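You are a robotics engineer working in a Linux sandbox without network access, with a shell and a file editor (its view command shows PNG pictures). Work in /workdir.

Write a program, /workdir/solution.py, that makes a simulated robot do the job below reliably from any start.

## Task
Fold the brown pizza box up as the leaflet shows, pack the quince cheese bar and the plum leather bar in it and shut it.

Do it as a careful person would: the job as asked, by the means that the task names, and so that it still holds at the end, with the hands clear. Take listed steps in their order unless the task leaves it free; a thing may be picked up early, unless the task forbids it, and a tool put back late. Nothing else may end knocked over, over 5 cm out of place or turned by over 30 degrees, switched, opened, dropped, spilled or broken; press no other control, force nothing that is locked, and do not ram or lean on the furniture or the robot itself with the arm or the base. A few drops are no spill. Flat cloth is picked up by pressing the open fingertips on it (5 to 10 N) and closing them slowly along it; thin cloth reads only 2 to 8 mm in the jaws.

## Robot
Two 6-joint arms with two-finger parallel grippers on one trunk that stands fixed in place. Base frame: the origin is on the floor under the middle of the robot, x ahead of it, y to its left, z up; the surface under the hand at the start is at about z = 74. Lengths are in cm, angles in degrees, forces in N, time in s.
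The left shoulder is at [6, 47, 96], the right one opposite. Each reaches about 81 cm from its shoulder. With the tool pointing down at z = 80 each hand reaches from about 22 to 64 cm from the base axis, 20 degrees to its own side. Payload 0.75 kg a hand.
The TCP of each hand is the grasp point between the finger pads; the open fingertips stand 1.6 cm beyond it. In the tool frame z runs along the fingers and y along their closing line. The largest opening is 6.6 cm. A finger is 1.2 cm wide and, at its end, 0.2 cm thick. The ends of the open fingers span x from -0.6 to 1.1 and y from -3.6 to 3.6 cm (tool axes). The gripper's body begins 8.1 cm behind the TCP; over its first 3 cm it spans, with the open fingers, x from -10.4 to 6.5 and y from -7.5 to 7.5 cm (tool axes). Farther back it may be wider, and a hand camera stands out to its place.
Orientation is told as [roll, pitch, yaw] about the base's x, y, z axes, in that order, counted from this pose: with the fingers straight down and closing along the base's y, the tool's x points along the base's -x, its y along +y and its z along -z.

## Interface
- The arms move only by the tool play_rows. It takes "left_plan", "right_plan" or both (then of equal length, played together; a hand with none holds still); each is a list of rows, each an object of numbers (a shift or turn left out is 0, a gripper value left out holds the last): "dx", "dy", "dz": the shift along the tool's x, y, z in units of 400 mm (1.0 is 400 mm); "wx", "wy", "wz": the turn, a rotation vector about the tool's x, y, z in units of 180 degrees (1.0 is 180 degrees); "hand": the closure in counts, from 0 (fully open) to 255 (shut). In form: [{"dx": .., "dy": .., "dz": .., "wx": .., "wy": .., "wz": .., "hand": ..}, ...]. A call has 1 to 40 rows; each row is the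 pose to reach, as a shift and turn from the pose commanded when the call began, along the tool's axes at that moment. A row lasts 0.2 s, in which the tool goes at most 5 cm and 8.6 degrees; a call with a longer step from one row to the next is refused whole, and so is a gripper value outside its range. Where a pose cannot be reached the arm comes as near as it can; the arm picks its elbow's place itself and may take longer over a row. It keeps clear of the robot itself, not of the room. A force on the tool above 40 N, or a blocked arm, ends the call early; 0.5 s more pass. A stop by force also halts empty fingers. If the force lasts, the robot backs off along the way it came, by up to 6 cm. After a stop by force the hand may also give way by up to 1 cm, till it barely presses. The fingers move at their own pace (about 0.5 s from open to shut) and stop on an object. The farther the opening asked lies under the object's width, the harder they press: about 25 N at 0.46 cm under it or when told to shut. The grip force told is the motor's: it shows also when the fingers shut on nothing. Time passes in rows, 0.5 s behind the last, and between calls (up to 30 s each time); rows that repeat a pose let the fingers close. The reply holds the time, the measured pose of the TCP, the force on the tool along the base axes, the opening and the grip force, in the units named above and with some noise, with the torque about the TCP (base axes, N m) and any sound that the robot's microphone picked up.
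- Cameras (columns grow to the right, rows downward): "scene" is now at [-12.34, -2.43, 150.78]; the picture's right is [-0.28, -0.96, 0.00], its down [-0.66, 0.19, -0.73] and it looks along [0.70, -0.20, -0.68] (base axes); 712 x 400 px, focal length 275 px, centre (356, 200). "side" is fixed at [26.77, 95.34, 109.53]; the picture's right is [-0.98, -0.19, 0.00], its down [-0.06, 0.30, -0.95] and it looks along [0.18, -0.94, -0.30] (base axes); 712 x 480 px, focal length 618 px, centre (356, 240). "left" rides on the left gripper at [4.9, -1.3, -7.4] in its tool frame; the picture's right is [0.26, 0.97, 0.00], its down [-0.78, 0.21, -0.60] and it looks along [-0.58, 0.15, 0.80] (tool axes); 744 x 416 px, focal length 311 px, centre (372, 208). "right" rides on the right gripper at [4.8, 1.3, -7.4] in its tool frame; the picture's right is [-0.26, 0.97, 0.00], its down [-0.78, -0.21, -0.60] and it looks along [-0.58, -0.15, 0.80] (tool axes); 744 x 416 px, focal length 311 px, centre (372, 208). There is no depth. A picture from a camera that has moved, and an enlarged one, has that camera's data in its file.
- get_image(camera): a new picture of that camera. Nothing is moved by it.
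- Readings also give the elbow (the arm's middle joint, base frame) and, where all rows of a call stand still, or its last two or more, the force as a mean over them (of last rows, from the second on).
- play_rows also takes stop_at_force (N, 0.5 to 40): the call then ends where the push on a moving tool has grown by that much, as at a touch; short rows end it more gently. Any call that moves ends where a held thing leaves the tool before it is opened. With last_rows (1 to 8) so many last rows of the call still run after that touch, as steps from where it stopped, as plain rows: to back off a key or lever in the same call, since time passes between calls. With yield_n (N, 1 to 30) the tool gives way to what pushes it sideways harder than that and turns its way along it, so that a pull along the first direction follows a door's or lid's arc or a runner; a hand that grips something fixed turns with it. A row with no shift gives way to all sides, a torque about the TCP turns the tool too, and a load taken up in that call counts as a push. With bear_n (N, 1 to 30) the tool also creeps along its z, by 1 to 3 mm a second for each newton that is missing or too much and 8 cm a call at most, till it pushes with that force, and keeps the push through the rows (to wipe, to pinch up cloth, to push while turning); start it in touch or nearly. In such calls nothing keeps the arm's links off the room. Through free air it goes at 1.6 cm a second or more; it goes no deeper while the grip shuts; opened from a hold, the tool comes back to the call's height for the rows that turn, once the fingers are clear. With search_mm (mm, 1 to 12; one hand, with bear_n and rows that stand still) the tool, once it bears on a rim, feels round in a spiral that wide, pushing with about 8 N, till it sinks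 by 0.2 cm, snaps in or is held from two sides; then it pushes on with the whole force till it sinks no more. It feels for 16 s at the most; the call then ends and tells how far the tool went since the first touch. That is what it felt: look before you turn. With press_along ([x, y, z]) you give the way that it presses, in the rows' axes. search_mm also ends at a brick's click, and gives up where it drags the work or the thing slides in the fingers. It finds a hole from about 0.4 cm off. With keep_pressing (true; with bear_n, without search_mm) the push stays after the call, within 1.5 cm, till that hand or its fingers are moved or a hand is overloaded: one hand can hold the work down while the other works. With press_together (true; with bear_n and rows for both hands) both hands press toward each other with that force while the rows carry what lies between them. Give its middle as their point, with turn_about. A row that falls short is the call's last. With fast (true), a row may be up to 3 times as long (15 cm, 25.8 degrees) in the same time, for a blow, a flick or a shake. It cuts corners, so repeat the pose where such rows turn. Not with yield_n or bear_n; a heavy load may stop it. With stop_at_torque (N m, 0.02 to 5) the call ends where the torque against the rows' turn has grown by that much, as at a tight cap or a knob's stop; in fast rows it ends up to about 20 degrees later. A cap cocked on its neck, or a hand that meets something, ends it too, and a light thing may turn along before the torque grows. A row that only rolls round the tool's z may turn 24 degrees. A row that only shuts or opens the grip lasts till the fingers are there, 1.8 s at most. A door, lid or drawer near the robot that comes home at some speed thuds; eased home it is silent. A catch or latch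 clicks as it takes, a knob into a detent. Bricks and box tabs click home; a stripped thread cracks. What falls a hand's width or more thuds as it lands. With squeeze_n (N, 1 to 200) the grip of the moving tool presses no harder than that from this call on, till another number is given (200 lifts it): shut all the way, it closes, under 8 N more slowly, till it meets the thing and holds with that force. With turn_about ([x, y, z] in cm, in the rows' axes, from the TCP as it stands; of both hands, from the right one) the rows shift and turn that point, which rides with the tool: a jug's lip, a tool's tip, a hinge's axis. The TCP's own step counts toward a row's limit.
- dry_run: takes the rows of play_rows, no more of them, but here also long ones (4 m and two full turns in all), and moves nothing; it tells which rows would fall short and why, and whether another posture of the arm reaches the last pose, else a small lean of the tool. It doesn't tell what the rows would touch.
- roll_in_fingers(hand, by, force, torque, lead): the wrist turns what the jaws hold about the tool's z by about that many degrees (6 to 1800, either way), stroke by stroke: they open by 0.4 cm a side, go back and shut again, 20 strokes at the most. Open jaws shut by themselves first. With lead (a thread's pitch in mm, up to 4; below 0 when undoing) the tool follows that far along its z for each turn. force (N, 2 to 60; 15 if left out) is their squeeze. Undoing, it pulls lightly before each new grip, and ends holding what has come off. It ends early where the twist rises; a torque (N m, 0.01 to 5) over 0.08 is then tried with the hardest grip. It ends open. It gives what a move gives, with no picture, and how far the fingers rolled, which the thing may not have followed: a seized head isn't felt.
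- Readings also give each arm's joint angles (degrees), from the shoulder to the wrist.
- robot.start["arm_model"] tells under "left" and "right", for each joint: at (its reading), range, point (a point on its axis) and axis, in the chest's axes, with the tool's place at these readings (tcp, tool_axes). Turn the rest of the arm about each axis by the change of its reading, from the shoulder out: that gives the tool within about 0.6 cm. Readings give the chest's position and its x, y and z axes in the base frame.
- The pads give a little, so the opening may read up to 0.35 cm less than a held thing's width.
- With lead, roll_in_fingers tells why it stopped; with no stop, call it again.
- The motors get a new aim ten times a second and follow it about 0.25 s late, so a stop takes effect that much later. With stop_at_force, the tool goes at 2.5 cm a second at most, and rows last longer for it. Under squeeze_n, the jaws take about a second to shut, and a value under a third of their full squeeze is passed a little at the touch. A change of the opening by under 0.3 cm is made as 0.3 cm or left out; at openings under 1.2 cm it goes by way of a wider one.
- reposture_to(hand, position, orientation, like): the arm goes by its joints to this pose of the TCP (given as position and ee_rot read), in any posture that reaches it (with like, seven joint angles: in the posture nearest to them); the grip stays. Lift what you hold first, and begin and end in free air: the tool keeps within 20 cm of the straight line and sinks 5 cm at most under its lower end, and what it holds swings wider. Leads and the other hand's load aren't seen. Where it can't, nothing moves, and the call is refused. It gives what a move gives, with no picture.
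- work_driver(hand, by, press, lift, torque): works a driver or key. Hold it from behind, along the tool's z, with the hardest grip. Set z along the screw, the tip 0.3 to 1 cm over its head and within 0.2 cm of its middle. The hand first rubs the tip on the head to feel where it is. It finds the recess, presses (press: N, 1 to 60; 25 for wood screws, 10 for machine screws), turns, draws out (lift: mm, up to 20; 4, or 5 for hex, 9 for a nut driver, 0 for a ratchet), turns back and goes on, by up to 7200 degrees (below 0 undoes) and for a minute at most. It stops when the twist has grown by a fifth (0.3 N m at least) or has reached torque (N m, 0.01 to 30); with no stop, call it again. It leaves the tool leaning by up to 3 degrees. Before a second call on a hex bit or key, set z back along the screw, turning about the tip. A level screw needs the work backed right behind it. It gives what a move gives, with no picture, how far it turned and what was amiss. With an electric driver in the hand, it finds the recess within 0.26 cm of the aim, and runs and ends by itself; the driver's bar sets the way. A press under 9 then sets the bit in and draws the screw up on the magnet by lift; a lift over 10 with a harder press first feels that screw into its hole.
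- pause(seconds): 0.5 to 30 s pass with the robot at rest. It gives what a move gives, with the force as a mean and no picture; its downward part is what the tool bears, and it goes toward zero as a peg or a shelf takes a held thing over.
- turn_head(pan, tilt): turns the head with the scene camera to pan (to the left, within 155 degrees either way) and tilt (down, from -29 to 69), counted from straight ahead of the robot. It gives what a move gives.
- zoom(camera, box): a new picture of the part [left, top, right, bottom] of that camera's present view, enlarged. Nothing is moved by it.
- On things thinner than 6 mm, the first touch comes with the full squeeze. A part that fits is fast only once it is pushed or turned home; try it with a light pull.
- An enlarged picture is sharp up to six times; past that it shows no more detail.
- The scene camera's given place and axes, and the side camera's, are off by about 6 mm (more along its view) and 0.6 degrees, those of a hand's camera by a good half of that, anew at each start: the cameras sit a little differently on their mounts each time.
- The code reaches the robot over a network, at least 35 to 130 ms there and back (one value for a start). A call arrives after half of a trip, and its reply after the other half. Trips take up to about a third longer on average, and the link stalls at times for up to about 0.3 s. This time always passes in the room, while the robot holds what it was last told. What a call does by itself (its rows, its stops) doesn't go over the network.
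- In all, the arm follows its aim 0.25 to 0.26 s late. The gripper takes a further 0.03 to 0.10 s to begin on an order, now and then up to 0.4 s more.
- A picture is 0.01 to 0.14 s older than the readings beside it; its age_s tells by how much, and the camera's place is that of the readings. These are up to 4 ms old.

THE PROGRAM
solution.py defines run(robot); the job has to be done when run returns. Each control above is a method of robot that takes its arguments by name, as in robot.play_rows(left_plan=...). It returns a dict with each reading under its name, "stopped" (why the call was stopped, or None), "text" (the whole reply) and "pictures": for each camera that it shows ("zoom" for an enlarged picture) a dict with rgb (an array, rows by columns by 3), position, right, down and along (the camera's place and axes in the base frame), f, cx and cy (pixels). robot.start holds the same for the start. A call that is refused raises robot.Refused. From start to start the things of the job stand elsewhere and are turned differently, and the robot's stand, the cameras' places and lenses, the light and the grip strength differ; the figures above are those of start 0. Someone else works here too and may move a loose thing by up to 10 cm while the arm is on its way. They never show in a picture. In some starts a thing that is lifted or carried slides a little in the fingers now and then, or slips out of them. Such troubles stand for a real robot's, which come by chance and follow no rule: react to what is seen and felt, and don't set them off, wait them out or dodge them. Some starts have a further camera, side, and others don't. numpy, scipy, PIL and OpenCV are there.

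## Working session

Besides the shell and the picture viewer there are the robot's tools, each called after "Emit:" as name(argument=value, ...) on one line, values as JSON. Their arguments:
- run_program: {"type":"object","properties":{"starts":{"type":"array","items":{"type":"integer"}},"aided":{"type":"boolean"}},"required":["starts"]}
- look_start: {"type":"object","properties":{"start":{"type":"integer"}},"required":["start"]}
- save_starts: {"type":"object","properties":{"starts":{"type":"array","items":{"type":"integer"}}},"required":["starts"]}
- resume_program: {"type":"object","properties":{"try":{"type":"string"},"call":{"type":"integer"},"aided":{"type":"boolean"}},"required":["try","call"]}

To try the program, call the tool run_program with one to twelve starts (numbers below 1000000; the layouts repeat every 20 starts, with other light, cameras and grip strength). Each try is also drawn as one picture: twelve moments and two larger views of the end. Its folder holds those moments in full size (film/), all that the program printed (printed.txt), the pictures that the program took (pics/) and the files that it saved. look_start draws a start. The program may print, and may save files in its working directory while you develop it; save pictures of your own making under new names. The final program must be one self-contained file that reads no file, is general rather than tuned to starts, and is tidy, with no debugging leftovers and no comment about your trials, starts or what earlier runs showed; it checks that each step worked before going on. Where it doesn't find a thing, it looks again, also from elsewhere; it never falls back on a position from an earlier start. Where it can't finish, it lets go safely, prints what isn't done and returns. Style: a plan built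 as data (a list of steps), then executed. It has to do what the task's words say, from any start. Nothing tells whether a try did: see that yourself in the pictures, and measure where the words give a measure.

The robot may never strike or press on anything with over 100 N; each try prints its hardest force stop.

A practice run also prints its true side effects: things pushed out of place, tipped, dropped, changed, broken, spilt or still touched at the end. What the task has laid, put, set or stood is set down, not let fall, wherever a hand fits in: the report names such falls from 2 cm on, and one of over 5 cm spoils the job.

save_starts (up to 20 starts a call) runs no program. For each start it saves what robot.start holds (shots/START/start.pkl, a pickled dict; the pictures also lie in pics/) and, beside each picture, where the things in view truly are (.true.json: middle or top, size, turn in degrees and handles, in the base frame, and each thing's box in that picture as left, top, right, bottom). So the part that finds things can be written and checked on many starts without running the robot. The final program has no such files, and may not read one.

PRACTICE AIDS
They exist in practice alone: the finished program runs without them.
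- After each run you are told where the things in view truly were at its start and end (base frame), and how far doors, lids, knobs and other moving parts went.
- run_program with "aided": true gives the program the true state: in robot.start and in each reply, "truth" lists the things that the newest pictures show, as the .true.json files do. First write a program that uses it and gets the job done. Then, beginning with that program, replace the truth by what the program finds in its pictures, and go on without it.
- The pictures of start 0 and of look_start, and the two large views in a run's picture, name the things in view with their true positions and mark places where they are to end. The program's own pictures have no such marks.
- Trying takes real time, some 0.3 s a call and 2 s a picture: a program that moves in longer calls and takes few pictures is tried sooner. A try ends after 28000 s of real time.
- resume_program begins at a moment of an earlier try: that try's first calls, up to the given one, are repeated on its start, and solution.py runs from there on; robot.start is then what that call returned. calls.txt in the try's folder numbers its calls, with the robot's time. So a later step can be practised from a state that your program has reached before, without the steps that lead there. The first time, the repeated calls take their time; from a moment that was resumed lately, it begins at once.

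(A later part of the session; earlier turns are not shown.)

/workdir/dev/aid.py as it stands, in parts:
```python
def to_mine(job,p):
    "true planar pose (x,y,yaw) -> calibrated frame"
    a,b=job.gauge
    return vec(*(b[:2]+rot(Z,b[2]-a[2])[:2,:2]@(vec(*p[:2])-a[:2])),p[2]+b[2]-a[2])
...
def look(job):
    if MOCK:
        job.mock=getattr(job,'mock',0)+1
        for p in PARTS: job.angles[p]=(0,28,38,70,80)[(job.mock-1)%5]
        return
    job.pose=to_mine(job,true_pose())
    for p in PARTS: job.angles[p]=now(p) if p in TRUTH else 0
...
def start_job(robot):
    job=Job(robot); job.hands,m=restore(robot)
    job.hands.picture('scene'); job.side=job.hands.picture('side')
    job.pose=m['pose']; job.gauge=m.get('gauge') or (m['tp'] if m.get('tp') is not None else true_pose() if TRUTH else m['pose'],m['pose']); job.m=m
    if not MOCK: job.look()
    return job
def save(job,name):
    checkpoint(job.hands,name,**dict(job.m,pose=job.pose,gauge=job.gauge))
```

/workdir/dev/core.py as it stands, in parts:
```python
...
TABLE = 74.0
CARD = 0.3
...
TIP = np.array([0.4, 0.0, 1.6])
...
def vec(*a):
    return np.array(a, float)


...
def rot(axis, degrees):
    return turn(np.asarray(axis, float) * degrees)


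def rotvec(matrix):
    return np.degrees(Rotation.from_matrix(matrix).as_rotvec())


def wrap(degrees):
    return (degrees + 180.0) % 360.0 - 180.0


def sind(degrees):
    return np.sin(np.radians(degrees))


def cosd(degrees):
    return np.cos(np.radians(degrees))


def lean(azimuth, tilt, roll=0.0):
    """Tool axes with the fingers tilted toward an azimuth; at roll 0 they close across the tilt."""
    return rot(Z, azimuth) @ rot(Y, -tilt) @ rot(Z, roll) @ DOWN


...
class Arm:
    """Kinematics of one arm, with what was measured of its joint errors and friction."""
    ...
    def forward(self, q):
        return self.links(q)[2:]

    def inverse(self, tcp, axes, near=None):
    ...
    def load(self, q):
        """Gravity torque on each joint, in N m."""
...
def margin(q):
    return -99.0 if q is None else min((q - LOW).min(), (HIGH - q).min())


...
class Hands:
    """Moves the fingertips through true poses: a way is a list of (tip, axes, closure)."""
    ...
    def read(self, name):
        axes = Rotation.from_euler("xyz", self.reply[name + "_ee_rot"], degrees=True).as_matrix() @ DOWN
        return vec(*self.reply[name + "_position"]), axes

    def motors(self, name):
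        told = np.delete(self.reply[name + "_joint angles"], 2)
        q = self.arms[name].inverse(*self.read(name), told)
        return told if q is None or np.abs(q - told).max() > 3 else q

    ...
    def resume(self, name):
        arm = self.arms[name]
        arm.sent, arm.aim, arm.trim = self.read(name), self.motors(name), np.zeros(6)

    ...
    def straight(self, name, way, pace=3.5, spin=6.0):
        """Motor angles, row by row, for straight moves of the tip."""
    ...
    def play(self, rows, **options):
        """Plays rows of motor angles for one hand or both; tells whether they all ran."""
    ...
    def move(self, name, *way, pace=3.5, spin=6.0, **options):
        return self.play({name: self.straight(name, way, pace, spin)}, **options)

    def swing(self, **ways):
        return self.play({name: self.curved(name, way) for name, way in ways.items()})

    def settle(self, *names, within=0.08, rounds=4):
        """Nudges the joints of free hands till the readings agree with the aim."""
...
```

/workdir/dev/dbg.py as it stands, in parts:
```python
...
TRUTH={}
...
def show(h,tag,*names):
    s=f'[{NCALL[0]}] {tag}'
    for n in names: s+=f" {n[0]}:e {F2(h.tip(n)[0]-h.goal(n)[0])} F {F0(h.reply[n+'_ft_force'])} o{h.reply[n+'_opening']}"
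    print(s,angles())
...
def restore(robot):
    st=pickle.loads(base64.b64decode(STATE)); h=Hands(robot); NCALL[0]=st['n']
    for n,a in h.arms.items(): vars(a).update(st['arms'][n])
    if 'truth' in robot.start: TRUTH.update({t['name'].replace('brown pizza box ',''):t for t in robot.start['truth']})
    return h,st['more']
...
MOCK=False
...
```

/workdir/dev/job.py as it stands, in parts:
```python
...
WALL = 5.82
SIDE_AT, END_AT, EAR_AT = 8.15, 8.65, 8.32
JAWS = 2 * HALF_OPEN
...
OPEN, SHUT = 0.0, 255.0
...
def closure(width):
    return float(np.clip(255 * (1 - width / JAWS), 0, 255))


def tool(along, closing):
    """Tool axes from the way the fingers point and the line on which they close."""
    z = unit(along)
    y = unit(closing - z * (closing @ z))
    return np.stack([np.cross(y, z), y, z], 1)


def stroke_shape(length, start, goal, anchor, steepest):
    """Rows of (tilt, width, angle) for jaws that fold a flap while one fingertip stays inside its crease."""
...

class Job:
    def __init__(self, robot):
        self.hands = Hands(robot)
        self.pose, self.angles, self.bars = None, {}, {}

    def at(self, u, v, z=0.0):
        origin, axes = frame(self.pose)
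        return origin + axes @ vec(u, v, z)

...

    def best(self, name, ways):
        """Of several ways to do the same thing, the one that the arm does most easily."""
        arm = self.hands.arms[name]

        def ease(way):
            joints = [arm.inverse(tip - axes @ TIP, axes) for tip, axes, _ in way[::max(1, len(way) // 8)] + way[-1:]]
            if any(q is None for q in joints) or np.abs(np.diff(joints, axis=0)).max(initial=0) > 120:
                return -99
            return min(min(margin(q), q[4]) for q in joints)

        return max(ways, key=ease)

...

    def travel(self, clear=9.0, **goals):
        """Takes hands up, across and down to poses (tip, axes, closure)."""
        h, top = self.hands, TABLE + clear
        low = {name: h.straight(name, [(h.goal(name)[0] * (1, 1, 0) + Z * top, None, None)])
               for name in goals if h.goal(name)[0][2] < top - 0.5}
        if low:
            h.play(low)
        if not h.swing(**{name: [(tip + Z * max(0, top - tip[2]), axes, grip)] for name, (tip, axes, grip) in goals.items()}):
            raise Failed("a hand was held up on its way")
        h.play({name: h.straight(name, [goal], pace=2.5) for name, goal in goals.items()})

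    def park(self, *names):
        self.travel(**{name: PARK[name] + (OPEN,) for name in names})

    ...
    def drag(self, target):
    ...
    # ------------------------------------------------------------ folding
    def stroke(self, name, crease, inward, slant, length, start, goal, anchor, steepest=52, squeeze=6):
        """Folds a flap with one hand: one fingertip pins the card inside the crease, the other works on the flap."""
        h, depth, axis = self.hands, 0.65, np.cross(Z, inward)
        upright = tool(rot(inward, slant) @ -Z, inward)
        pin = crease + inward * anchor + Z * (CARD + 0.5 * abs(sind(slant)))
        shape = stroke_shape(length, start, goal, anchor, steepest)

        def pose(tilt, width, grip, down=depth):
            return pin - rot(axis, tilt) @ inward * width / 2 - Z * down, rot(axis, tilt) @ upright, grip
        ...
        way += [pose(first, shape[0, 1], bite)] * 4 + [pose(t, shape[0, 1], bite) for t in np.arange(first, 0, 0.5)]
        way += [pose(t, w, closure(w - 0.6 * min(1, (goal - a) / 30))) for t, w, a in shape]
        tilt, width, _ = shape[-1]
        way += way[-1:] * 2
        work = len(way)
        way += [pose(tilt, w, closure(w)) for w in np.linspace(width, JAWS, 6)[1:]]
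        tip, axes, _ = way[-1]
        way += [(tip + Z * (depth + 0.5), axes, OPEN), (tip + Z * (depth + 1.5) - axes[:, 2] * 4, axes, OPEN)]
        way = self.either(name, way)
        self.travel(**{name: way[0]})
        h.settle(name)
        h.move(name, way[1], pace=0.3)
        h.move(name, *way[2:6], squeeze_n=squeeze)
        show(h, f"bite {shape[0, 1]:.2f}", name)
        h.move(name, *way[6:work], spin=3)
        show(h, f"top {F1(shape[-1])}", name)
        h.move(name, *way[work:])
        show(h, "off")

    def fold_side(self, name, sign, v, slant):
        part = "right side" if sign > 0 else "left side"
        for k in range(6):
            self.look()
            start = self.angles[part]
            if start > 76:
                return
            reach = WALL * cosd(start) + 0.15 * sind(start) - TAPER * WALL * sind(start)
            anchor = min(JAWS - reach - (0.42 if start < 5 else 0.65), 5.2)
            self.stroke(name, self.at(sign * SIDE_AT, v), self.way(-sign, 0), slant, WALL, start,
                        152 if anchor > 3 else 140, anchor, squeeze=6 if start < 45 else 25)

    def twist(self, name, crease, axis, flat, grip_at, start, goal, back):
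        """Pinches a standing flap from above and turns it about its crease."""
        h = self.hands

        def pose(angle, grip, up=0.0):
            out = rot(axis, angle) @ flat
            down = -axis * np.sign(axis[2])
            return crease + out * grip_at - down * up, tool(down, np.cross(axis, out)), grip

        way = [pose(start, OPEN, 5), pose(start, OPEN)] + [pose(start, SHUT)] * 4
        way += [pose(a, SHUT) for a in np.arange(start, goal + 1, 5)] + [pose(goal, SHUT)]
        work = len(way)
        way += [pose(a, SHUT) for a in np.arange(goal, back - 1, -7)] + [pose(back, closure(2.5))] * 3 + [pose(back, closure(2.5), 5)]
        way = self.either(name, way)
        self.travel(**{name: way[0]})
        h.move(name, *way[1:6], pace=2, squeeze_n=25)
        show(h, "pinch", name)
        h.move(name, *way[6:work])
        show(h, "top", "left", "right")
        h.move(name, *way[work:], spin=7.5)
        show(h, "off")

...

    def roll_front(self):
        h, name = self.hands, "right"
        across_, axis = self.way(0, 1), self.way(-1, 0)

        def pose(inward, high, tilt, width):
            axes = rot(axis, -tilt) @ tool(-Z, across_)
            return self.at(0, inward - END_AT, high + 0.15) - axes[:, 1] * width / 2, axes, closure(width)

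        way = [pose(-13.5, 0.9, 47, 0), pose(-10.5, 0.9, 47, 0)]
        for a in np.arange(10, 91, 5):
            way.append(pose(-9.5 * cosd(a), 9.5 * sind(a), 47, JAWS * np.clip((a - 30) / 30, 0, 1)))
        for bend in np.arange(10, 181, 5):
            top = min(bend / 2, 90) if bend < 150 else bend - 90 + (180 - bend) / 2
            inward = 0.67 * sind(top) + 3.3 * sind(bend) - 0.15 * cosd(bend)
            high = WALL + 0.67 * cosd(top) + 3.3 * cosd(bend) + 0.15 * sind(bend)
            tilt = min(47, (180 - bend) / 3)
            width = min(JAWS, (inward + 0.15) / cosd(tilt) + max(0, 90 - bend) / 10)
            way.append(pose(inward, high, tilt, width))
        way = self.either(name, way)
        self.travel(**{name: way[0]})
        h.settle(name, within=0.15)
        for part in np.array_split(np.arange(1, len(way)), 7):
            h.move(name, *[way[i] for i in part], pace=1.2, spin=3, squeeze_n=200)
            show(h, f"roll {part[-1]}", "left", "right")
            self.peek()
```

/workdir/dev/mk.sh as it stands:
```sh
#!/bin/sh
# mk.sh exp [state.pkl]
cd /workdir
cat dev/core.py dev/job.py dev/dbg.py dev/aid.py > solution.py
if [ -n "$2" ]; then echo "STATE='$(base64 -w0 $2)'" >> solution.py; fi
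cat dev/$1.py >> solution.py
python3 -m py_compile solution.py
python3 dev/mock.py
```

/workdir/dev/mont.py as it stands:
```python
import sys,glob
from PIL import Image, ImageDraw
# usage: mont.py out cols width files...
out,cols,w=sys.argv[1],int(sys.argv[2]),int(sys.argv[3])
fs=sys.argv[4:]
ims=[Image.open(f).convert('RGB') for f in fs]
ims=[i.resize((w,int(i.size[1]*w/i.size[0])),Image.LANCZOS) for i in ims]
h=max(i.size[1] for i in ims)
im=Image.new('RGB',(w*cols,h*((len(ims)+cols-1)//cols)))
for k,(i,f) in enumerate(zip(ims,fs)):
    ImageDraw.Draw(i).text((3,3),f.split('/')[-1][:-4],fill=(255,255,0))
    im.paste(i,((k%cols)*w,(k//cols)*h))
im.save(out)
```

```bash
cd /workdir; python3 - <<'E'
s=open('dev/job.py').read()
a=s.index("    def stroke(self"); b=s.index("    def fold_side")
s=s[:a]+'''    def stroke(self, name, stages, squeeze):
        """Folds a flap with one hand: one fingertip pins the card inside the crease, the other works on the flap."""
        h = self.hands
        above, press, bite, fold, leave = self.either(name, stages)
        self.travel(**{name: above[0]})
        h.settle(name)
        h.move(name, *press, pace=0.3)
        h.move(name, *bite, squeeze_n=squeeze)
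        show(h, "bite", name)
        h.move(name, *fold, spin=3)
        show(h, "top", name)
        h.move(name, *leave)
        show(h, "off")

'''+s[b:]
s=s.replace('''            self.stroke(name, self.at(sign * SIDE_AT, v), self.way(-sign, 0), slant, WALL, start,
                        152 if anchor > 3 else 140, anchor, squeeze=6 if start < 45 else 25)''','''            self.stroke(name, stroke_stages(self.at(sign * SIDE_AT, v), self.way(-sign, 0), slant, WALL, start,
                                            152 if anchor > 3 else 140, anchor), 6 if start < 45 else 25)''')
s=s.replace('''class Job:''','''def stroke_stages(crease, inward, slant, length, start, goal, anchor, steepest=52, depth=0.65):
    axis, upright = np.cross(Z, inward), tool(rot(inward, slant) @ -Z, inward)
    pin = crease + inward * anchor + Z * (CARD + 0.5 * abs(sind(slant)))
    shape = stroke_shape(length, start, goal, anchor, steepest)

    def pose(tilt, width, grip, down=depth):
        return pin - rot(axis, tilt) @ inward * width / 2 - Z * down, rot(axis, tilt) @ upright, grip

    first, bite = -3.0 if start < 5 else 0.0, closure(shape[0, 1] - 0.6)
    fold = [pose(t, shape[0, 1], bite) for t in np.arange(first, 0, 0.5)]
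    fold += [pose(t, w, closure(w - 0.6 * min(1, (goal - a) / 30))) for t, w, a in shape]
    leave = [pose(shape[-1, 0], w, closure(w)) for w in np.linspace(shape[-1, 1], JAWS, 6)[1:]]
    tip, axes, _ = leave[-1]
    leave += [(tip + Z * (depth + 0.5), axes, OPEN), (tip + Z * (depth + 1.5) - axes[:, 2] * 4, axes, OPEN)]
    return ([pose(first, JAWS, OPEN, -0.6)], [pose(first, JAWS, OPEN)], [pose(first, shape[0, 1], bite)] * 4,
            fold + fold[-1:] * 2, leave)


def twist_stages(crease, axis, flat, grip_at, start, goal, back):
    down = -axis * np.sign(axis[2])

    def pose(angle, grip, up=0.0):
        out = rot(axis, angle) @ flat
        return crease + out * grip_at - down * up, tool(down, np.cross(axis, out)), grip

    ajar = closure(2.5)
    return ([pose(start, OPEN, 5)], [pose(start, OPEN)] + [pose(start, SHUT)] * 4,
            [pose(a, SHUT) for a in np.arange(start, goal + 1, 5)] + [pose(goal, SHUT)],
            [pose(a, SHUT) for a in np.arange(goal, back - 1, -7)] + [pose(back, ajar)] * 3 + [pose(back, ajar, 5)])


class Job:''')
a=s.index("    def best(self"); b=s.index("    def travel")
s=s[:a]+'''    def ease(self, name, stages):
        """How far the arm stays from its joints' limits and from a straight wrist."""
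        way = [pose for stage in stages for pose in stage]
        joints = [self.hands.arms[name].inverse(tip - axes @ TIP, axes) for tip, axes, _ in way[::3] + way[-1:]]
        if any(q is None for q in joints) or np.abs(np.diff(joints, axis=0)).max(initial=0) > 120:
            return -99
        return min(min(margin(q), q[4] + 0.01 * (180 - abs(q[5]))) for q in joints)

    def either(self, name, stages):
        """The stages with the hand one way round or the other, whichever is easier."""
        turned = [[(tip, axes @ rot(Z, 180), grip) for tip, axes, grip in stage] for stage in stages]
        return max(stages, turned, key=lambda s: self.ease(name, s))

'''+s[b:]
a=s.index("    def twist(self"); b=s.index("    def roll_front")
s=s[:a]+'''    def twist(self, name, stages):
        """Pinches a standing flap from above and turns it about its crease."""
        h = self.hands
        above, pinch, fold, leave = self.either(name, stages)
        self.travel(**{name: above[0]})
        h.move(name, *pinch, pace=2, squeeze_n=25)
        show(h, "pinch", name)
        h.move(name, *fold)
        show(h, "top", "left", "right")
        h.move(name, *leave, spin=7.5)
        show(h, "off")

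    def ear_stages(self, sign, end):
        up = self.way(sign * cosd(86), 0, sind(86))
        crease = self.at(sign * SIDE_AT, end * EAR_AT, 0.15) + up * 3.4
        return twist_stages(crease, up * sign * end, self.way(0, end), 3.5, 0, 160, 95)

'''+s[b:]
s=s.replace('''    def roll_front(self):
        h, name = self.hands, "right"
''','''    def roll_way(self):
''').replace('''        way = self.either(name, way)
        self.travel(**{name: way[0]})
        h.settle(name, within=0.15)''','''        return way

    def roll_front(self):
        h, name = self.hands, "right"
        way, = self.either(name, [self.roll_way()])
        self.travel(**{name: way[0]})
        h.settle(name, within=0.15)''')
open('dev/job.py','w').write(s)
E
cat > dev/ev.py <<'E'
exec(open('/workdir/dev/core.py').read()); exec(open('/workdir/dev/job.py').read())
np.set_printoptions(precision=1,suppress=True,linewidth=200)
job=Job.__new__(Job); job.hands=Hands.__new__(Hands); job.hands.arms={n:Arm(n) for n in('left','right')}
BODY=np.array([(a,b,c) for a,b,c in((-10.4,0,-11),(6.5,0,-8),(1.5,7.5,-8.1),(1.5,-7.5,-8.1),(-3,7.5,-11),(-3,-7.5,-11))])
def ev(name,stages):
    arm=job.hands.arms[name]; out=[]
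    for flip in (0,180):
        way=[(t,a@rot(Z,flip)) for s in stages for t,a,_ in s][::2]
        W=np.array([np.linalg.norm(t-a@TIP-a[:,2]*20-arm.shoulder) for t,a in way])
        if W.max()>60.5: return f'far {W.max():.1f}'
        Q=np.array([arm.inverse(t-a@TIP,a) for t,a in way]); B=np.array([t-a@TIP+BODY@a.T for t,a in way])
        if np.abs(np.diff(Q[:,5])).max(initial=0)>200 or np.abs(Q[:,5]).max()>172: continue
        out.append(f'[f{flip} w{W.max():.1f} q4 {Q[:,3].min():.0f}..{Q[:,3].max():.0f} q5 {Q[:,4].min():.0f}..{Q[:,4].max():.0f} q6 {Q[:,5].min():.0f}..{Q[:,5].max():.0f} x{B[...,0].min():.1f}..{B[...,0].max():.1f} z{B[...,2].min()-74:.1f}]')
    return ' '.join(out)
def side(name,sign,v,slant,start=0,anchor=.3): return ev(name,stroke_stages(job.at(sign*SIDE_AT,v),job.way(-sign,0),slant,WALL,start,150,anchor))
E
python3 - <<'E'
exec(open('/workdir/dev/ev.py').read())
for p in((35,1,0),(35,4,0)):
  job.pose=vec(*p)
  for v in(4,7):
    for sl in(-5,0,8): print(p,'far',v,sl,side('left',1,v,sl))
for p in((38.5,3,10),(38.5,0,10),(39,-2,10)):
  job.pose=vec(*p)
  for v in(-6,):
    for sl in(0,15,30): print(p,'near',v,sl,side('right',-1,v,sl),side('right',-1,v,sl,70,4.2)[:12])
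for p in((35,1,0),(35,4,0)):
  job.pose=vec(*p)
  for s in(1,-1):
    for e in(1,-1): print(p,'ear',s,e,ev('left' if e>0 else 'right',job.ear_stages(s,e)))
  print('roll',ev('right',[job.roll_way()]))
  print('inner',ev('right',stroke_stages(job.at(0,-14.8),job.way(0,1),0,5.9,0,150,.3)))
E
```

```text
(35, 1, 0) far 4 -5 far 60.5
(35, 1, 0) far 4 0 [f180 w59.2 q4 -75..2 q5 42..80 q6 -45..30 x30.2..54.3 z2.2]
(35, 1, 0) far 4 8 [f180 w57.0 q4 -88..9 q5 30..67 q6 -49..41 x29.9..54.3 z2.1]
(35, 1, 0) far 7 -5 [f180 w58.4 q4 -74..-1 q5 45..80 q6 -45..30 x30.4..54.2 z2.2]
(35, 1, 0) far 7 0 [f180 w57.0 q4 -81..2 q5 38..73 q6 -47..36 x30.2..54.3 z2.2]
(35, 1, 0) far 7 8 [f180 w55.0 q4 -96..9 q5 27..62 q6 -53..48 x29.9..54.3 z2.1]
(35, 4, 0) far 4 -5 [f180 w58.4 q4 -74..-1 q5 45..80 q6 -45..30 x30.4..54.2 z2.2]
(35, 4, 0) far 4 0 [f180 w57.0 q4 -81..2 q5 38..73 q6 -47..36 x30.2..54.3 z2.2]
(35, 4, 0) far 4 8 [f180 w55.0 q4 -96..9 q5 27..62 q6 -53..48 x29.9..54.3 z2.1]
(35, 4, 0) far 7 -5 [f180 w56.3 q4 -79..-2 q5 42..74 q6 -47..35 x30.4..54.2 z2.2]
(35, 4, 0) far 7 0 [f180 w55.0 q4 -87..2 q5 34..68 q6 -49..42 x30.2..54.3 z2.2]
(35, 4, 0) far 7 8 [f180 w53.1 q4 -103..10 q5 23..59 q6 -56..55 x29.9..54.3 z2.1]
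(38.5, 3, 10) near -6 0 far 61.0 far 62.9
(38.5, 3, 10) near -6 15 [f0 w57.2 q4 15..40 q5 30..100 q6 117..125 x21.0..44.4 z2.3] [f180 w57.8 q4 14..41 q5 31..101 q6 -62..-53 x20.5..44.6 z1.9] [f0 w59.3 q4
(38.5, 3, 10) near -6 30 [f0 w53.2 q4 48..62 q5 22..86 q6 76..115 x21.4..43.3 z1.9] [f180 w53.8 q4 47..60 q5 23..87 q6 -101..-63 x21.2..44.9 z1.3] [f0 w55.6 q4
(38.5, 0, 10) near -6 0 [f0 w58.8 q4 -3..30 q5 43..112 q6 123..143 x20.5..44.9 z2.2] [f180 w59.3 q4 -3..30 q5 44..113 q6 -56..-36 x20.0..43.7 z2.2] far 60.7
(38.5, 0, 10) near -6 15 [f0 w55.2 q4 18..38 q5 27..97 q6 113..121 x21.0..44.4 z2.3] [f180 w55.7 q4 17..39 q5 28..98 q6 -66..-58 x20.5..44.6 z1.9] [f0 w57.3 q4
(38.5, 0, 10) near -6 30 [f0 w51.4 q4 48..68 q5 23..86 q6 66..111 x21.4..43.3 z1.9] [f180 w51.9 q4 48..66 q5 23..86 q6 -110..-67 x21.2..44.9 z1.3] [f0 w53.8 q4
(39, -2, 10) near -6 0 [f0 w57.7 q4 -3..28 q5 41..110 q6 121..141 x21.0..45.4 z2.2] [f180 w58.2 q4 -3..28 q5 42..111 q6 -58..-38 x20.5..44.2 z2.2] [f0 w59.7 q4
(39, -2, 10) near -6 15 [f0 w54.3 q4 20..37 q5 26..96 q6 110..117 x21.5..44.9 z2.3] [f180 w54.8 q4 19..37 q5 27..97 q6 -69..-61 x21.0..45.1 z1.9] [f0 w56.5 q4
(39, -2, 10) near -6 30 [f0 w50.6 q4 47..71 q5 23..86 q6 61..109 x21.9..43.8 z1.9] [f180 w51.1 q4 47..69 q5 23..86 q6 -116..-70 x21.7..45.4 z1.3] [f0 w53.0 q4
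(35, 1, 0) ear 1 1 [f180 w55.6 q4 3..3 q5 64..72 q6 -50..116 x34.5..52.1 z12.7]
(35, 1, 0) ear 1 -1 [f0 w57.1 q4 3..3 q5 66..76 q6 -48..118 x34.5..52.1 z12.7]
(35, 1, 0) ear -1 1 [f180 w46.3 q4 -5..-4 q5 42..52 q6 -4..154 x17.9..40.0 z12.7]
(35, 1, 0) ear -1 -1 [f0 w48.0 q4 -5..-4 q5 44..54 q6 -3..155 x17.9..40.0 z12.7]
roll [f0 w49.1 q4 1..93 q5 30..55 q6 -63..52 x28.9..45.8 z2.2]
inner [f0 w57.1 q4 -25..3 q5 39..109 q6 42..62 x28.9..45.8 z2.2] [f180 w56.7 q4 -25..3 q5 38..108 q6 -137..-117 x24.2..41.1 z2.2]
(35, 4, 0) ear 1 1 [f180 w53.4 q4 3..3 q5 61..69 q6 -52..114 x34.5..52.1 z12.7]
(35, 4, 0) ear 1 -1 [f0 w59.3 q4 3..3 q5 70..84 q6 -45..120 x34.5..52.1 z12.7]
(35, 4, 0) ear -1 1 [f180 w43.6 q4 -5..-5 q5 39..48 q6 -5..152 x17.9..40.0 z12.7]
(35, 4, 0) ear -1 -1 [f0 w50.8 q4 -5..-4 q5 48..59 q6 -2..157 x17.9..40.0 z12.7]
roll [f0 w51.5 q4 1..94 q5 30..59 q6 -61..55 x28.9..45.8 z2.2]
inner [f0 w59.7 q4 -26..3 q5 42..118 q6 45..62 x28.9..45.8 z2.2] [f180 w59.3 q4 -25..3 q5 41..117 q6 -134..-117 x24.2..41.1 z2.2]
```

```bash
cd /workdir; cat >> dev/job.py <<'E'

    # ------------------------------------------------------------ the bars
    def carry(self, source, target, floor, clear):
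        """Takes a bar by its long sides from one place (x, y, yaw) and sets it down at another."""
        h, name = self.hands, "right"

        def stages(tilt, turned):
            def pose(place, high, grip):
                return vec(place[0], place[1], TABLE + high), lean(place[2], tilt), grip

            a = source + (0, 0, 180 * (abs(wrap(source[2] - 30)) > 90))
            b = target + (0, 0, 180 * turned)
            low = 0.35 + 0.5 * sind(tilt)
            return ([pose(a, 3.5, OPEN)], [pose(a, low, OPEN)] + [pose(a, low, SHUT)] * 6, [pose(a, clear, SHUT)],
                    [pose(b, clear, SHUT)], [pose(b, floor + low - 0.15, SHUT)] + [pose(b, floor + low - 0.15, closure(6.0))] * 3,
                    [pose(b, clear + 2, closure(6.0))])

        choices = [self.either(name, stages(tilt, turned)) for tilt in (0, 12, 24, 36) for turned in (0, 1)]
        above, take, up, over, put, leave = max(choices, key=lambda s: min(self.ease(name, s), 15))
        self.travel(**{name: above[0]})
        h.settle(name, within=0.15)
        h.move(name, *take, pace=1.2, squeeze_n=6)
        show(h, "take", name)
        h.move(name, *up, pace=1.5)
        h.move(name, *over, pace=2.5)
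        h.move(name, *put, pace=1.0)
        show(h, "put", name)
        h.move(name, *leave, pace=2)
E
cat >> dev/aid.py <<'E'
def bar(job,name):
    if MOCK: return {'q':vec(37.3,-24,26),'p':vec(63.2,-18.3,-9)}[name[0]]
    t=TRUTH[name]; return to_mine(job,(*t['centre'][:2],t['yaw']+90))
E
cat > dev/y1.py <<'E'
def run(robot):
    job=start_job(robot); h=job.hands
    job.carry(bar(job,'quince cheese bar'),vec(51,-28,0),0,2)
    job.drag(vec(35,2,0)); job.park('right'); job.look(); print(job.pose); job.mock=0
    save(job,'s1')
    job.fold_side('left',1,6.5,6)
    save(job,'far')
    job.drag(vec(38.5,1,10)); job.park('left'); job.look(); print(job.pose); job.mock=0
    job.fold_side('right',-1,-6,20)
    save(job,'near')
E
sh dev/mk.sh y1 runs/011_start0/state_cal.pkl
```

```text
mock ok
```

Emit:
resume_program(try="011_start0", call=43, aided=true)

```text
start 0: the program ran to its end; ended at 383 s after 157 calls; force stops 0; side effects: sweets box is still touched; picture: runs/025_start0/film.png
truly, at the start (base frame, cm): brown pizza box middle [42.2, 10.4, 74.1], turned -10.0 degrees; quince cheese bar middle [37.3, -24.0, 74.8], turned -64.0 degrees; brown pizza box inside top [42.2, 10.5, 74.3], turned -10.0 degrees; plum leather bar middle [63.2, -18.3, 74.8], turned -99.0 degrees; brown pizza box left front ear middle [29.3, 1.3, 74.1], turned to -0.0 degrees (shut 90.0, open 0.0); brown pizza box left side middle [31.3, 12.3, 74.1], turned to -0.0 degrees (shut 90.0, open 0.0); brown pizza box inner wall middle [39.0, -7.4, 74.1], turned to -0.0 degrees (shut 90.0, open 0.0); brown pizza box front wall middle [40.1, -1.0, 74.1], turned to -0.0 degrees (shut 90.0, open 0.0); brown pizza box wall top middle [39.5, -4.2, 74.1],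 turned to -0.0 degrees (shut 90.0, open 0.0); brown pizza box left back ear middle [33.3, 23.4, 74.1], turned to 0.0 degrees (shut 90.0, open 0.0); brown pizza box back wall middle [44.2, 21.8, 74.1], turned to -0.0 degrees (shut 90.0, open 0.0); brown pizza box right front ear middle [51.0, -2.7, 74.1], turned to -0.0 degrees (shut 90.0, open 0.0); brown pizza box right side middle [53.1, 8.4, 74.1], turned to -0.0 degrees (shut 90.0, open 0.0); brown pizza box left lid wing middle [36.5, 34.8, 74.1], turned to 0.0 degrees (shut 90.0, open 0.0); brown pizza box right back ear middle [55.0, 19.5, 74.1], turned to 0.0 degrees (shut 90.0, open 0.0)
truly, at the end (base frame, cm): brown pizza box middle [46.1, -1.0, 76.6], turned 2.0 degrees; quince cheese bar middle [50.8, -29.0, 74.8], turned -91.0 degrees; brown pizza box inside top [46.1, -0.8, 76.7], turned 2.0 degrees; plum leather bar middle [63.2, -18.3, 74.8], turned -99.0 degrees; brown pizza box left front ear middle [36.2, -12.3, 80.1], turned to 0.7 degrees (shut 90.0, open 0.0); brown pizza box left side middle [35.8, -1.1, 78.9], turned to 37.4 degrees (shut 90.0, open 0.0); brown pizza box front wall middle [46.5, -12.5, 77.8], turned to 0.0 degrees (shut 90.0, open 0.0); brown pizza box wall top middle [46.6, -15.7, 78.2], turned to 0.1 degrees (shut 90.0, open 0.0); brown pizza box inner wall middle [46.8, -18.9, 78.6], turned to 0.0 degrees (shut 90.0, open 0.0); brown pizza box left back ear middle [35.4, 10.1, 77.7], turned to 0.9 degrees (shut 90.0, open 0.0); brown pizza box right front ear middle [57.6, -11.8, 77.3], turned to -0.0 degrees (shut 90.0, open 0.0); brown pizza box back wall middle [45.7, 10.5, 75.5], turned to 2.5 degrees (shut 90.0, open 0.0); brown pizza box right side middle [57.2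, -0.6, 76.1], turned to 0.7 degrees (shut 90.0, open 0.0); brown pizza box lid flap middle [45.0, 32.1, 74.6], turned to 0.2 degrees (shut 90.0, open 0.0); brown pizza box right back ear middle [56.7, 10.6, 74.9], turned to 1.1 degrees (shut 90.0, open 0.0); brown pizza box left lid wing middle [35.4, 21.6, 75.5], turned to 0.2 degrees (shut 90.0, open 0.0)
truly, parts that move: brown pizza box left front ear turns from 90 (shut) to 0 (open) degrees: -0 at the start, -0 to 0.7 on the way, 0.7 at the end; brown pizza box left side turns from 90 (shut) to 0 (open) degrees: -0 at the start, -0 to 78.2 on the way, 37.4 at the end; brown pizza box inner wall turns from 90 (shut) to 0 (open) degrees: -0 at the start, -0 to -0 on the way, 0 at the end; brown pizza box front wall turns from 90 (shut) to 0 (open) degrees: -0 at the start, -0.1 to -0 on the way, 0 at the end; brown pizza box wall top turns from 90 (shut) to 0 (open) degrees: -0 at the start, -0 to 0.1 on the way, 0.1 at the end; brown pizza box left back ear turns from 90 (shut) to 0 (open) degrees: 0 at the start, 0 to 0.9 on the way, 0.9 at the end; brown pizza box back wall turns from 90 (shut) to 0 (open) degrees: -0 at the start, -0 to 2.7 on the way, 2.5 at the end; brown pizza box right front ear turns from 90 (shut) to 0 (open) degrees: -0 at the start, -0 to -0 on the way, -0 at the end
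,0.75 F 17,-14,-2 o5.66 |  @37.2,3.0,74.1 -3 t0
[86] top l:e 0.27,0.13,0.47 F -1,0,8 o5.28 |  @37.3,2.9,74.1 -3 t0
[87] off |  @37.2,2.9,74.2 -3 t0
[96] bite l:e 0.42,-0.12,0.74 F 18,-15,-3 o5.75 |  @37.4,2.9,74.1 -3 t0
[97] top l:e 0.51,-0.11,0.50 F 3,-3,5 o5.43 |  @37.4,2.7,74.1 -3 t0
[98] off |  @37.3,2.8,74.2 -3 t0
[107] bite l:e 0.30,0.03,0.72 F 18,-14,-2 o5.77 |  @37.3,2.8,74.1 -3 t0
[108] top l:e 0.21,0.12,0.52 F 3,-2,7 o5.38 |  @37.4,2.7,74.1 -3 t0
[109] off |  @37.3,2.8,74.2 -3 t0
[118] bite l:e 0.23,-0.15,0.76 F 2,-0,-3 o5.62 |  @37.3,2.7,74.2 -3 t0
[119] top l:e 0.16,-0.30,0.44 F 1,-1,5 o5.25 |  @37.3,2.7,74.1 -3 t0
[120] off |  @37.2,2.8,74.2 -3 t0
[129] bite l:e 0.27,-0.37,0.75 F 16,-12,-4 o5.77 | RS=1 @37.3,2.7,74.1 -3 t0
[130] top l:e 0.18,-0.17,0.50 F 3,-2,5 o5.32 | RS=1 @37.4,2.6,74.1 -3 t0
[131] off | RS=1 @37.3,2.6,74.2 -3 t0
== checkpoint far at call 131 t=245.6
[138] dragged l:e 0.50,-0.02,0.44 F 9,-4,-7 o6.46 r:e -0.78,0.65,0.49 F -9,-4,8 o6.54 | RS=1 @38.9,1.6,74.2 3 t0
[38.86  1.93  4.04]
[148] bite r:e -0.39,0.02,0.73 F -11,-20,26 o6.29 | RS=1 @38.9,1.5,74.2 3 t0
[149] top r:e 0.24,0.33,0.48 F -10,-7,9 o5.17 | RS=1 @39.0,1.6,74.2 3 t0
[150] off | RS=1 @39.0,1.5,74.2 3 t0
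[157] bite r:e -0.17,0.14,0.70 F -9,-17,22 o6.27 | RS=1 @38.9,1.6,74.1 3 t0
[158] top r:e 0.44,0.43,0.64 F -11,-8,8 o5.34 | LS=2 RS=1 @39.0,1.7,74.2 2 t0
[159] off | BW=2 LBE=1 LS=2 RBE=1 RS=1 @41.8,0.1,76.9 2 t7
[168] bite r:e -0.30,0.08,0.74 F -10,-15,24 o6.16 | LBE=1 LFE=1 LS=2 RBE=1 RS=1 @41.9,-0.2,74.2 2 t0
[169] top r:e 0.32,0.28,0.54 F -12,-9,7 o5.26 | LBE=1 LFE=1 LS=3 RBE=1 RS=1 @42.1,-0.1,74.2 1 t0
[170] off | LBE=1 LFE=1 LS=3 RBE=1 RS=1 @42.3,0.0,74.2 2 t0
[179] bite r:e -0.19,0.05,0.73 F -12,-18,20 o6.31 | LBE=1 LFE=1 LS=3 RBE=1 RS=1 @42.3,0.1,74.1 2 t0
[180] top r:e 0.25,0.30,0.62 F -11,-8,8 o5.46 | LBE=1 LFE=1 LS=8 RBE=1 RS=1 @42.5,0.2,74.2 1 t0
[181] off | LBE=1 LFE=1 LS=8 RBE=1 RS=1 @42.5,0.2,74.2 2 t0
[187] bite r:e 0.30,0.22,0.67 F -7,-8,14 o5.79 | LBE=1 LFE=1 LS=8 RBE=1 RS=1 @42.6,0.4,74.2 2 t0
[188] top r:e 0.40,0.25,0.75 F -12,-8,10 o5.43 | LBE=1 LFE=1 LS=58 RBE=1 RS=1 @42.6,0.4,74.1 2 t0
[189] off | LBE=1 LFE=1 LS=26 RBE=1 RS=1 @42.6,0.4,74.2 2 t0
[198] bite r:e 0.35,0.25,0.70 F -6,-7,9 o5.79 | LBE=1 LFE=1 LS=26 RBE=1 RS=1 @42.7,0.7,74.2 2 t0
[199] top r:e 0.19,0.35,0.79 F -14,-11,10 o4.73 | LBE=1 LFE=1 LS=78 RBE=1 RS=1 @43.0,0.8,74.1 2 t0
[200] off | BW=2 LBE=1 LFE=1 LS=37 RBE=1 RS=1 @46.1,-1.0,76.6 2 t7
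== checkpoint near at call 200 t=383.4
```

```bash
cd /workdir; head -12 runs/025_start0/printed.txt; ls runs/025_start0/film; python3 dev/mont.py tmp/a.png 3 600 runs/025_start0/film/0[3-8]*.png
```

```text
[51] take r:e -0.11,0.05,-0.02 F 1,1,5 o4.58 |  @42.2,10.4,74.1 -10 t0
[54] put r:e 0.13,-0.20,-0.00 F -1,-1,6 o6.06 |  @42.2,10.4,74.1 -10 t0
[61] dragged l:e 0.95,0.37,0.45 F 8,-0,1 o6.57 r:e 0.37,0.12,0.46 F 8,7,-4 o6.57 |  @37.4,3.1,74.2 -3 t0
[37.18  3.43 -1.61]
== checkpoint s1 at call 65 t=111.7
[74] bite l:e 0.22,-0.30,0.75 F 3,-3,-2 o5.53 |  @37.1,3.0,74.2 -2 t0
[75] top l:e 0.36,-0.31,0.47 F 1,0,8 o5.43 |  @37.3,2.8,74.1 -3 t0
[76] off |  @37.2,2.9,74.2 -3 t0
[85] bite l:e 0.30,0.01,0.75 F 17,-14,-2 o5.66 |  @37.2,3.0,74.1 -3 t0
[86] top l:e 0.27,0.13,0.47 F -1,0,8 o5.28 |  @37.3,2.9,74.1 -3 t0
[87] off |  @37.2,2.9,74.2 -3 t0
[96] bite l:e 0.42,-0.12,0.74 F 18,-15,-3 o5.75 |  @37.4,2.9,74.1 -3 t0
00_75s.png
01_84s.png
02_101s.png
03_113s.png
04_139s.png
05_163s.png
06_199s.png
07_221s.png
08_262s.png
09_303s.png
10_364s.png
11_383s.png
```

View /workdir/tmp/a.png

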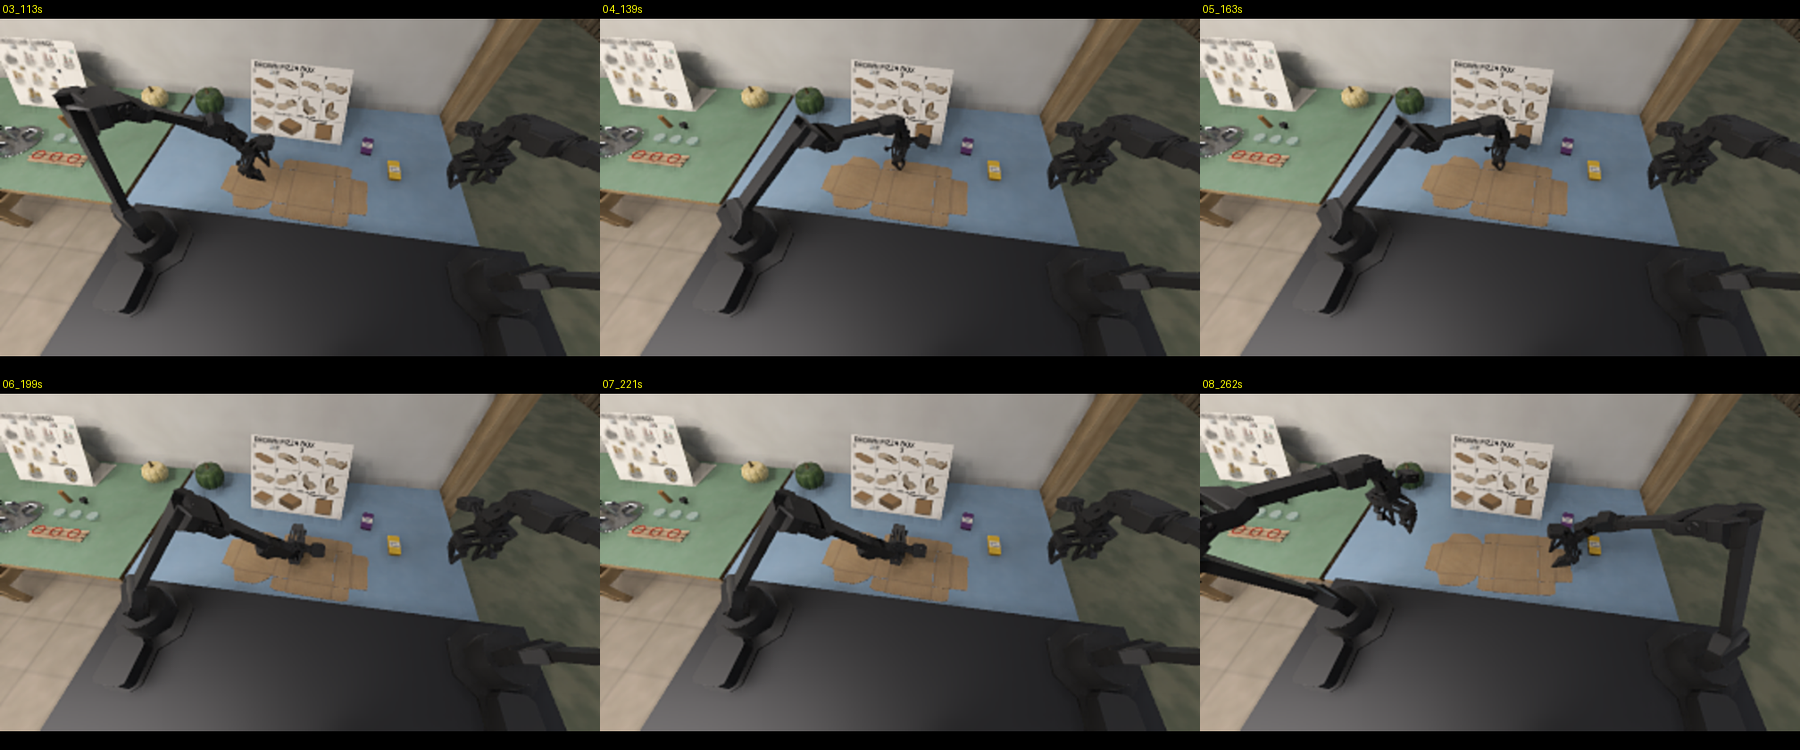

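```bash
cd /workdir; cat > dev/x7.py <<'E'
def run(robot):
    h,m=restore(robot); out=[]
    spot={'left':vec(46,22,74.3),'right':vec(49,-18,74)}
    for az,t,roll in ((0,10,0),(45,35,0),(65,35,0),(-40,30,0)):
        R={n:lean(a.side*az+(20*a.side),t,roll) for n,a in h.arms.items()}
        for n in spot: h.resume(n)
        h.swing(**{n:[(spot[n]+Z*5,R[n],255)] for n in spot})
        for d in ((0,0,1),(0,0,-.3),(0,0,-.6),(.4,0,-.6),(-.4,0,-.6),(0,.4,-.6),(0,-.4,-.6),(0,0,-.6),(0,0,4)):
            ok=h.play({n:h.straight(n,[(spot[n]+vec(*d),R[n],255)],.5 if d[2]<0 else 2) for n in spot})
            if not ok: break
            for n,a in h.arms.items(): out.append((n,d,a.inverse(*a.sent,a.aim),h.motors(n),a.way.copy(),h.reply[n+'_ft_force'],h.reply[n+'_wrist_torque']))
    pickle.dump(out,open('id.pkl','wb'))
E
sh dev/mk.sh x7 runs/011_start0/state_cal.pkl
```

```text
mock ok
```

Emit:
resume_program(try="011_start0", call=43)

```text
start 0: the program ran to its end; ended at 126 s after 40 calls; force stops 0; side effects: none; picture: runs/026_start0/film.png
truly, at the start (base frame, cm): brown pizza box middle [42.2, 10.4, 74.1], turned -10.0 degrees; quince cheese bar middle [37.3, -24.0, 74.8], turned -64.0 degrees; brown pizza box inside top [42.2, 10.5, 74.3], turned -10.0 degrees; plum leather bar middle [63.2, -18.3, 74.8], turned -99.0 degrees; brown pizza box left front ear middle [29.3, 1.3, 74.1], turned to -0.0 degrees (shut 90.0, open 0.0); brown pizza box left side middle [31.3, 12.3, 74.1], turned to -0.0 degrees (shut 90.0, open 0.0); brown pizza box inner wall middle [39.0, -7.4, 74.1], turned to -0.0 degrees (shut 90.0, open 0.0); brown pizza box front wall middle [40.1, -1.0, 74.1], turned to -0.0 degrees (shut 90.0, open 0.0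); brown pizza box wall top middle [39.5, -4.2, 74.1], turned to -0.0 degrees (shut 90.0, open 0.0); brown pizza box left back ear middle [33.3, 23.4, 74.1], turned to 0.0 degrees (shut 90.0, open 0.0); brown pizza box back wall middle [44.2, 21.8, 74.1], turned to -0.0 degrees (shut 90.0, open 0.0); brown pizza box right front ear middle [51.0, -2.7, 74.1], turned to -0.0 degrees (shut 90.0, open 0.0); brown pizza box right side middle [53.1, 8.4, 74.1], turned to -0.0 degrees (shut 90.0, open 0.0); brown pizza box left lid wing middle [36.5, 34.8, 74.1], turned to 0.0 degrees (shut 90.0, open 0.0); brown pizza box right back ear middle [55.0, 19.5, 74.1], turned to 0.0 degrees (shut 90.0, open 0.0)
truly, at the end (base frame, cm): brown pizza box middle [42.2, 10.4, 74.2], turned -10.0 degrees; quince cheese bar middle [37.3, -24.0, 74.8], turned -64.0 degrees; brown pizza box inside top [42.2, 10.5, 74.3], turned -10.0 degrees; plum leather bar middle [63.2, -18.3, 74.8], turned -99.0 degrees; brown pizza box back wall middle [44.3, 21.8, 74.1], turned to -0.0 degrees (shut 90.0, open 0.0); brown pizza box right back ear middle [55.1, 19.5, 74.2], turned to 0.0 degrees (shut 90.0, open 0.0); brown pizza box lid middle [46.2, 32.6, 74.1], turned to 0.0 degrees (shut 90.0, open 0.0); brown pizza box left back ear middle [33.3, 23.4, 74.2], turned to 0.0 degrees (shut 90.0, open 0.0); brown pizza box right lid wing middle [56.1, 31.2, 74.2], turned to 0.0 degrees (shut 90.0, open 0.0); brown pizza box inner wall middle [39.0, -7.4, 74.2], turned to -0.0 degrees (shut 90.0, open 0.0); brown pizza box right side middle [53.1, 8.4, 74.2], turned to 0.0 degrees (shut 90.0, open 0.0); brown pizza box right front ear middle [51.1, -2.7, 74.2], turned to 0.0 degrees (shut 90.0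, open 0.0); brown pizza box wall top middle [39.6, -4.2, 74.2], turned to -0.0 degrees (shut 90.0, open 0.0); brown pizza box left lid wing middle [36.5, 34.7, 74.2], turned to 0.0 degrees (shut 90.0, open 0.0); brown pizza box left side middle [31.3, 12.3, 74.2], turned to 0.0 degrees (shut 90.0, open 0.0); brown pizza box front wall middle [40.1, -1.0, 74.2], turned to 0.0 degrees (shut 90.0, open 0.0)
truly, parts that move: brown pizza box left front ear turns from 90 (shut) to 0 (open) degrees: -0 at the start, -0 to -0 on the way, -0 at the end; brown pizza box left side turns from 90 (shut) to 0 (open) degrees: -0 at the start, -0 to -0 on the way, 0 at the end; brown pizza box inner wall turns from 90 (shut) to 0 (open) degrees: -0 at the start, -0 to -0 on the way, -0 at the end; brown pizza box front wall turns from 90 (shut) to 0 (open) degrees: -0 at the start, -0 to -0 on the way, 0 at the end; brown pizza box wall top turns from 90 (shut) to 0 (open) degrees: -0 at the start, -0 to -0 on the way, -0 at the end; brown pizza box left back ear turns from 90 (shut) to 0 (open) degrees: 0 at the start, 0 to 0 on the way, 0 at the end; brown pizza box back wall turns from 90 (shut) to 0 (open) degrees: -0 at the start, -0 to -0 on the way, -0 at the end; brown pizza box right front ear turns from 90 (shut) to 0 (open) degrees: -0 at the start, -0 to -0 on the way, 0 at the end
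```

```bash
cd /workdir; cat > dev/an8.py <<'E'
import pickle
exec(open('/workdir/dev/core.py').read())
np.set_printoptions(precision=2,suppress=True,linewidth=200)
D=pickle.load(open('runs/026_start0/id.pkl','rb'))
def jac(a,q):
    p,R=a.forward(q); J=[]
    for e in np.eye(6)*.01:
        p1,R1=a.forward(q+e); J.append(np.r_[(p1-p)/100,np.radians(rotvec(R1@R.T))]/np.radians(.01))
    return np.array(J).T
for name in('left','right'):
    a=Arm(name); rows=[d for d in D if d[0]==name]
    tau=np.array([jac(a,d[3]).T@np.r_[d[5],d[6]] for d in rows]); dq=np.array([d[2]-d[3] for d in rows]); g=np.array([a.load(d[3]) for d in rows]); way=np.array([d[4] for d in rows])
    for j in range(6):
        A=np.c_[dq[:,j],g[:,j],np.ones(len(g))]; c=np.linalg.lstsq(A,-tau[:,j],rcond=None)[0]
        print(name,j,c,'rms',np.std(A@c+tau[:,j]).round(2),'sd',tau[:,j].std().round(2))
    for d,t,q in list(zip(rows,tau,dq))[:9]: print(d[1],d[4],q,t,d[5])
E
python3 dev/an8.py
```

```text
left 0 [ 1.22  0.   -0.06] rms 0.75 sd 0.77
left 1 [  1.23   2.09 -16.95] rms 0.93 sd 1.41
left 2 [ 1.64 -0.11 -0.37] rms 2.01 sd 2.31
left 3 [-0.02 -0.85 -0.01] rms 0.27 sd 0.31
left 4 [ 0.34  0.9  -0.04] rms 1.37 sd 1.38
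left 5 [-0.01  0.    0.  ] rms 0.06 sd 0.06
(0, 0, 1) [ 1.  1.  1. -1. -1.  1.] [ 0.03  0.13  0.72  0.3  -0.77  0.05] [-0.11 -2.28 -1.28 -0.01  0.02  0.05] [0.6, -0.3, 5.2]
(0, 0, -0.3) [ 1.  1.  1. -1. -1.  1.] [ 0.04  0.29  0.58  0.52 -0.71 -0.26] [-0.02 -1.66 -1.09  0.06 -0.07  0.06] [0.9, -0.7, 3.6]
(0, 0, -0.6) [ 1.  1.  1. -1. -1.  1.] [-0.01  0.19  0.68  0.56 -1.04 -0.35] [-0.66 -1.17  0.43 -0.11  0.75  0.02] [-1.8, 2.7, 4.3]
(0.4, 0, -0.6) [-1.  1. -1.  1.  1. -1.] [-0.18  0.2   0.02  0.17 -0.41 -0.01] [ 0.07  0.25  3.1   0.05  1.58 -0.03] [-8.9, 5.7, 3.1]
(-0.4, 0, -0.6) [ 1. -1.  1. -1. -1.  1.] [ 0.04 -1.28  0.7   0.49 -0.66 -0.25] [ 0.57  1.37 -3.07  0.   -2.07 -0.03] [10.1, -8.0, -7.9]
(0, 0.4, -0.6) [-1.  1. -1.  1.  1. -1.] [-0.08  0.29  0.03  0.48 -0.44  0.01] [-0.33  0.55  3.45 -0.03  1.71 -0.03] [-8.9, 6.6, 2.7]
(0, -0.4, -0.6) [ 1.  1. -1. -1.  1.  1.] [ 0.09  0.16  0.02  0.07 -0.42  0.25] [-0.48 -0.4   2.9   0.05  1.65  0.05] [-8.6, 6.8, 4.7]
(0, 0, -0.6) [-1. -1.  1.  1. -1. -1.] [-0.4  -1.51  0.91  0.32 -0.67 -0.16] [ 0.62  0.96 -3.22  0.05 -2.02  0.01] [10.0, -8.2, -6.8]
(0, 0, 4) [-1. -1. -1.  1.  1. -1.] [-0.14 -1.22 -0.32  0.04 -0.1  -0.04] [ 0.15  3.61  1.63  0.11 -0.15  0.02] [0.8, -0.9, -8.4]
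right 0 [ 1.42  0.   -0.1 ] rms 0.93 sd 0.96
right 1 [  1.09   1.09 -10.38] rms 0.8 sd 1.26
right 2 [  3.52  10.27 -30.27] rms 1.65 sd 2.68
right 3 [ 0.11 -0.64 -0.04] rms 0.27 sd 0.32
right 4 [-0.41  1.15 -0.6 ] rms 1.86 sd 1.87
right 5 [-0.06  0.   -0.03] rms 0.06 sd 0.07
(0, 0, 1) [ 1.  1.  1. -1. -1.  1.] [ 0.36  0.87 -0.91  0.34 -0.   -0.45] [-0.03 -2.47 -1.94  0.05 -0.36  0.1 ] [2.3, 1.7, 4.4]
(0, 0, -0.3) [ 1.  1. -1. -1. -1.  1.] [ 0.2   0.76 -1.53  0.44 -0.33 -0.73] [-0.39  0.66  3.62  0.09  2.46  0.04] [-9.0, -6.6, 3.8]
(0, 0, -0.6) [ 1.  1. -1. -1. -1.  1.] [ 0.17  0.9  -1.49  0.49 -0.41 -0.8 ] [-0.37 -0.48  2.54  0.05  2.08  0.03] [-7.5, -5.6, 5.4]
(0.4, 0, -0.6) [-1.  1. -1.  1.  1. -1.] [-0.19  0.98 -1.78  0.71  0.23 -1.06] [-0.24  0.38  3.6  -0.01  2.19 -0.06] [-10.3, -7.4, 3.9]
(-0.4, 0, -0.6) [ 1. -1.  1. -1. -1.  1.] [ 0.23 -0.88 -0.71  0.38 -0.33 -0.58] [ 0.13  0.77 -3.9   0.04 -2.63  0.09] [13.0, 9.1, -7.3]
(0, 0.4, -0.6) [ 1.  1. -1.  1.  1.  1.] [ 0.16  0.94 -1.71  0.75  0.38 -0.7 ] [-0.58  0.83  4.05 -0.05  2.25 -0.04] [-10.7, -8.6, 3.1]
(0, -0.4, -0.6) [-1. -1.  1.  1. -1. -1.] [ 0.14 -1.03 -0.31  0.39 -0.81 -0.58] [ 0.75  0.72 -4.09 -0.01 -2.72 -0.03] [13.2, 10.2, -7.3]
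(0, 0, -0.6) [ 1.  1. -1. -1.  1.  1.] [ 0.2   0.96 -1.62  0.45  0.18 -0.76] [-0.02 -1.    1.68  0.15  1.66  0.06] [-6.1, -3.8, 5.6]
(0, 0, 4) [ 1. -1. -1.  1.  1. -1.] [ 0.15 -0.67 -1.73  0.61  0.55 -0.99] [ 0.44  3.28  0.98  0.08 -0.64 -0.05] [1.6, 1.9, -7.9]
```

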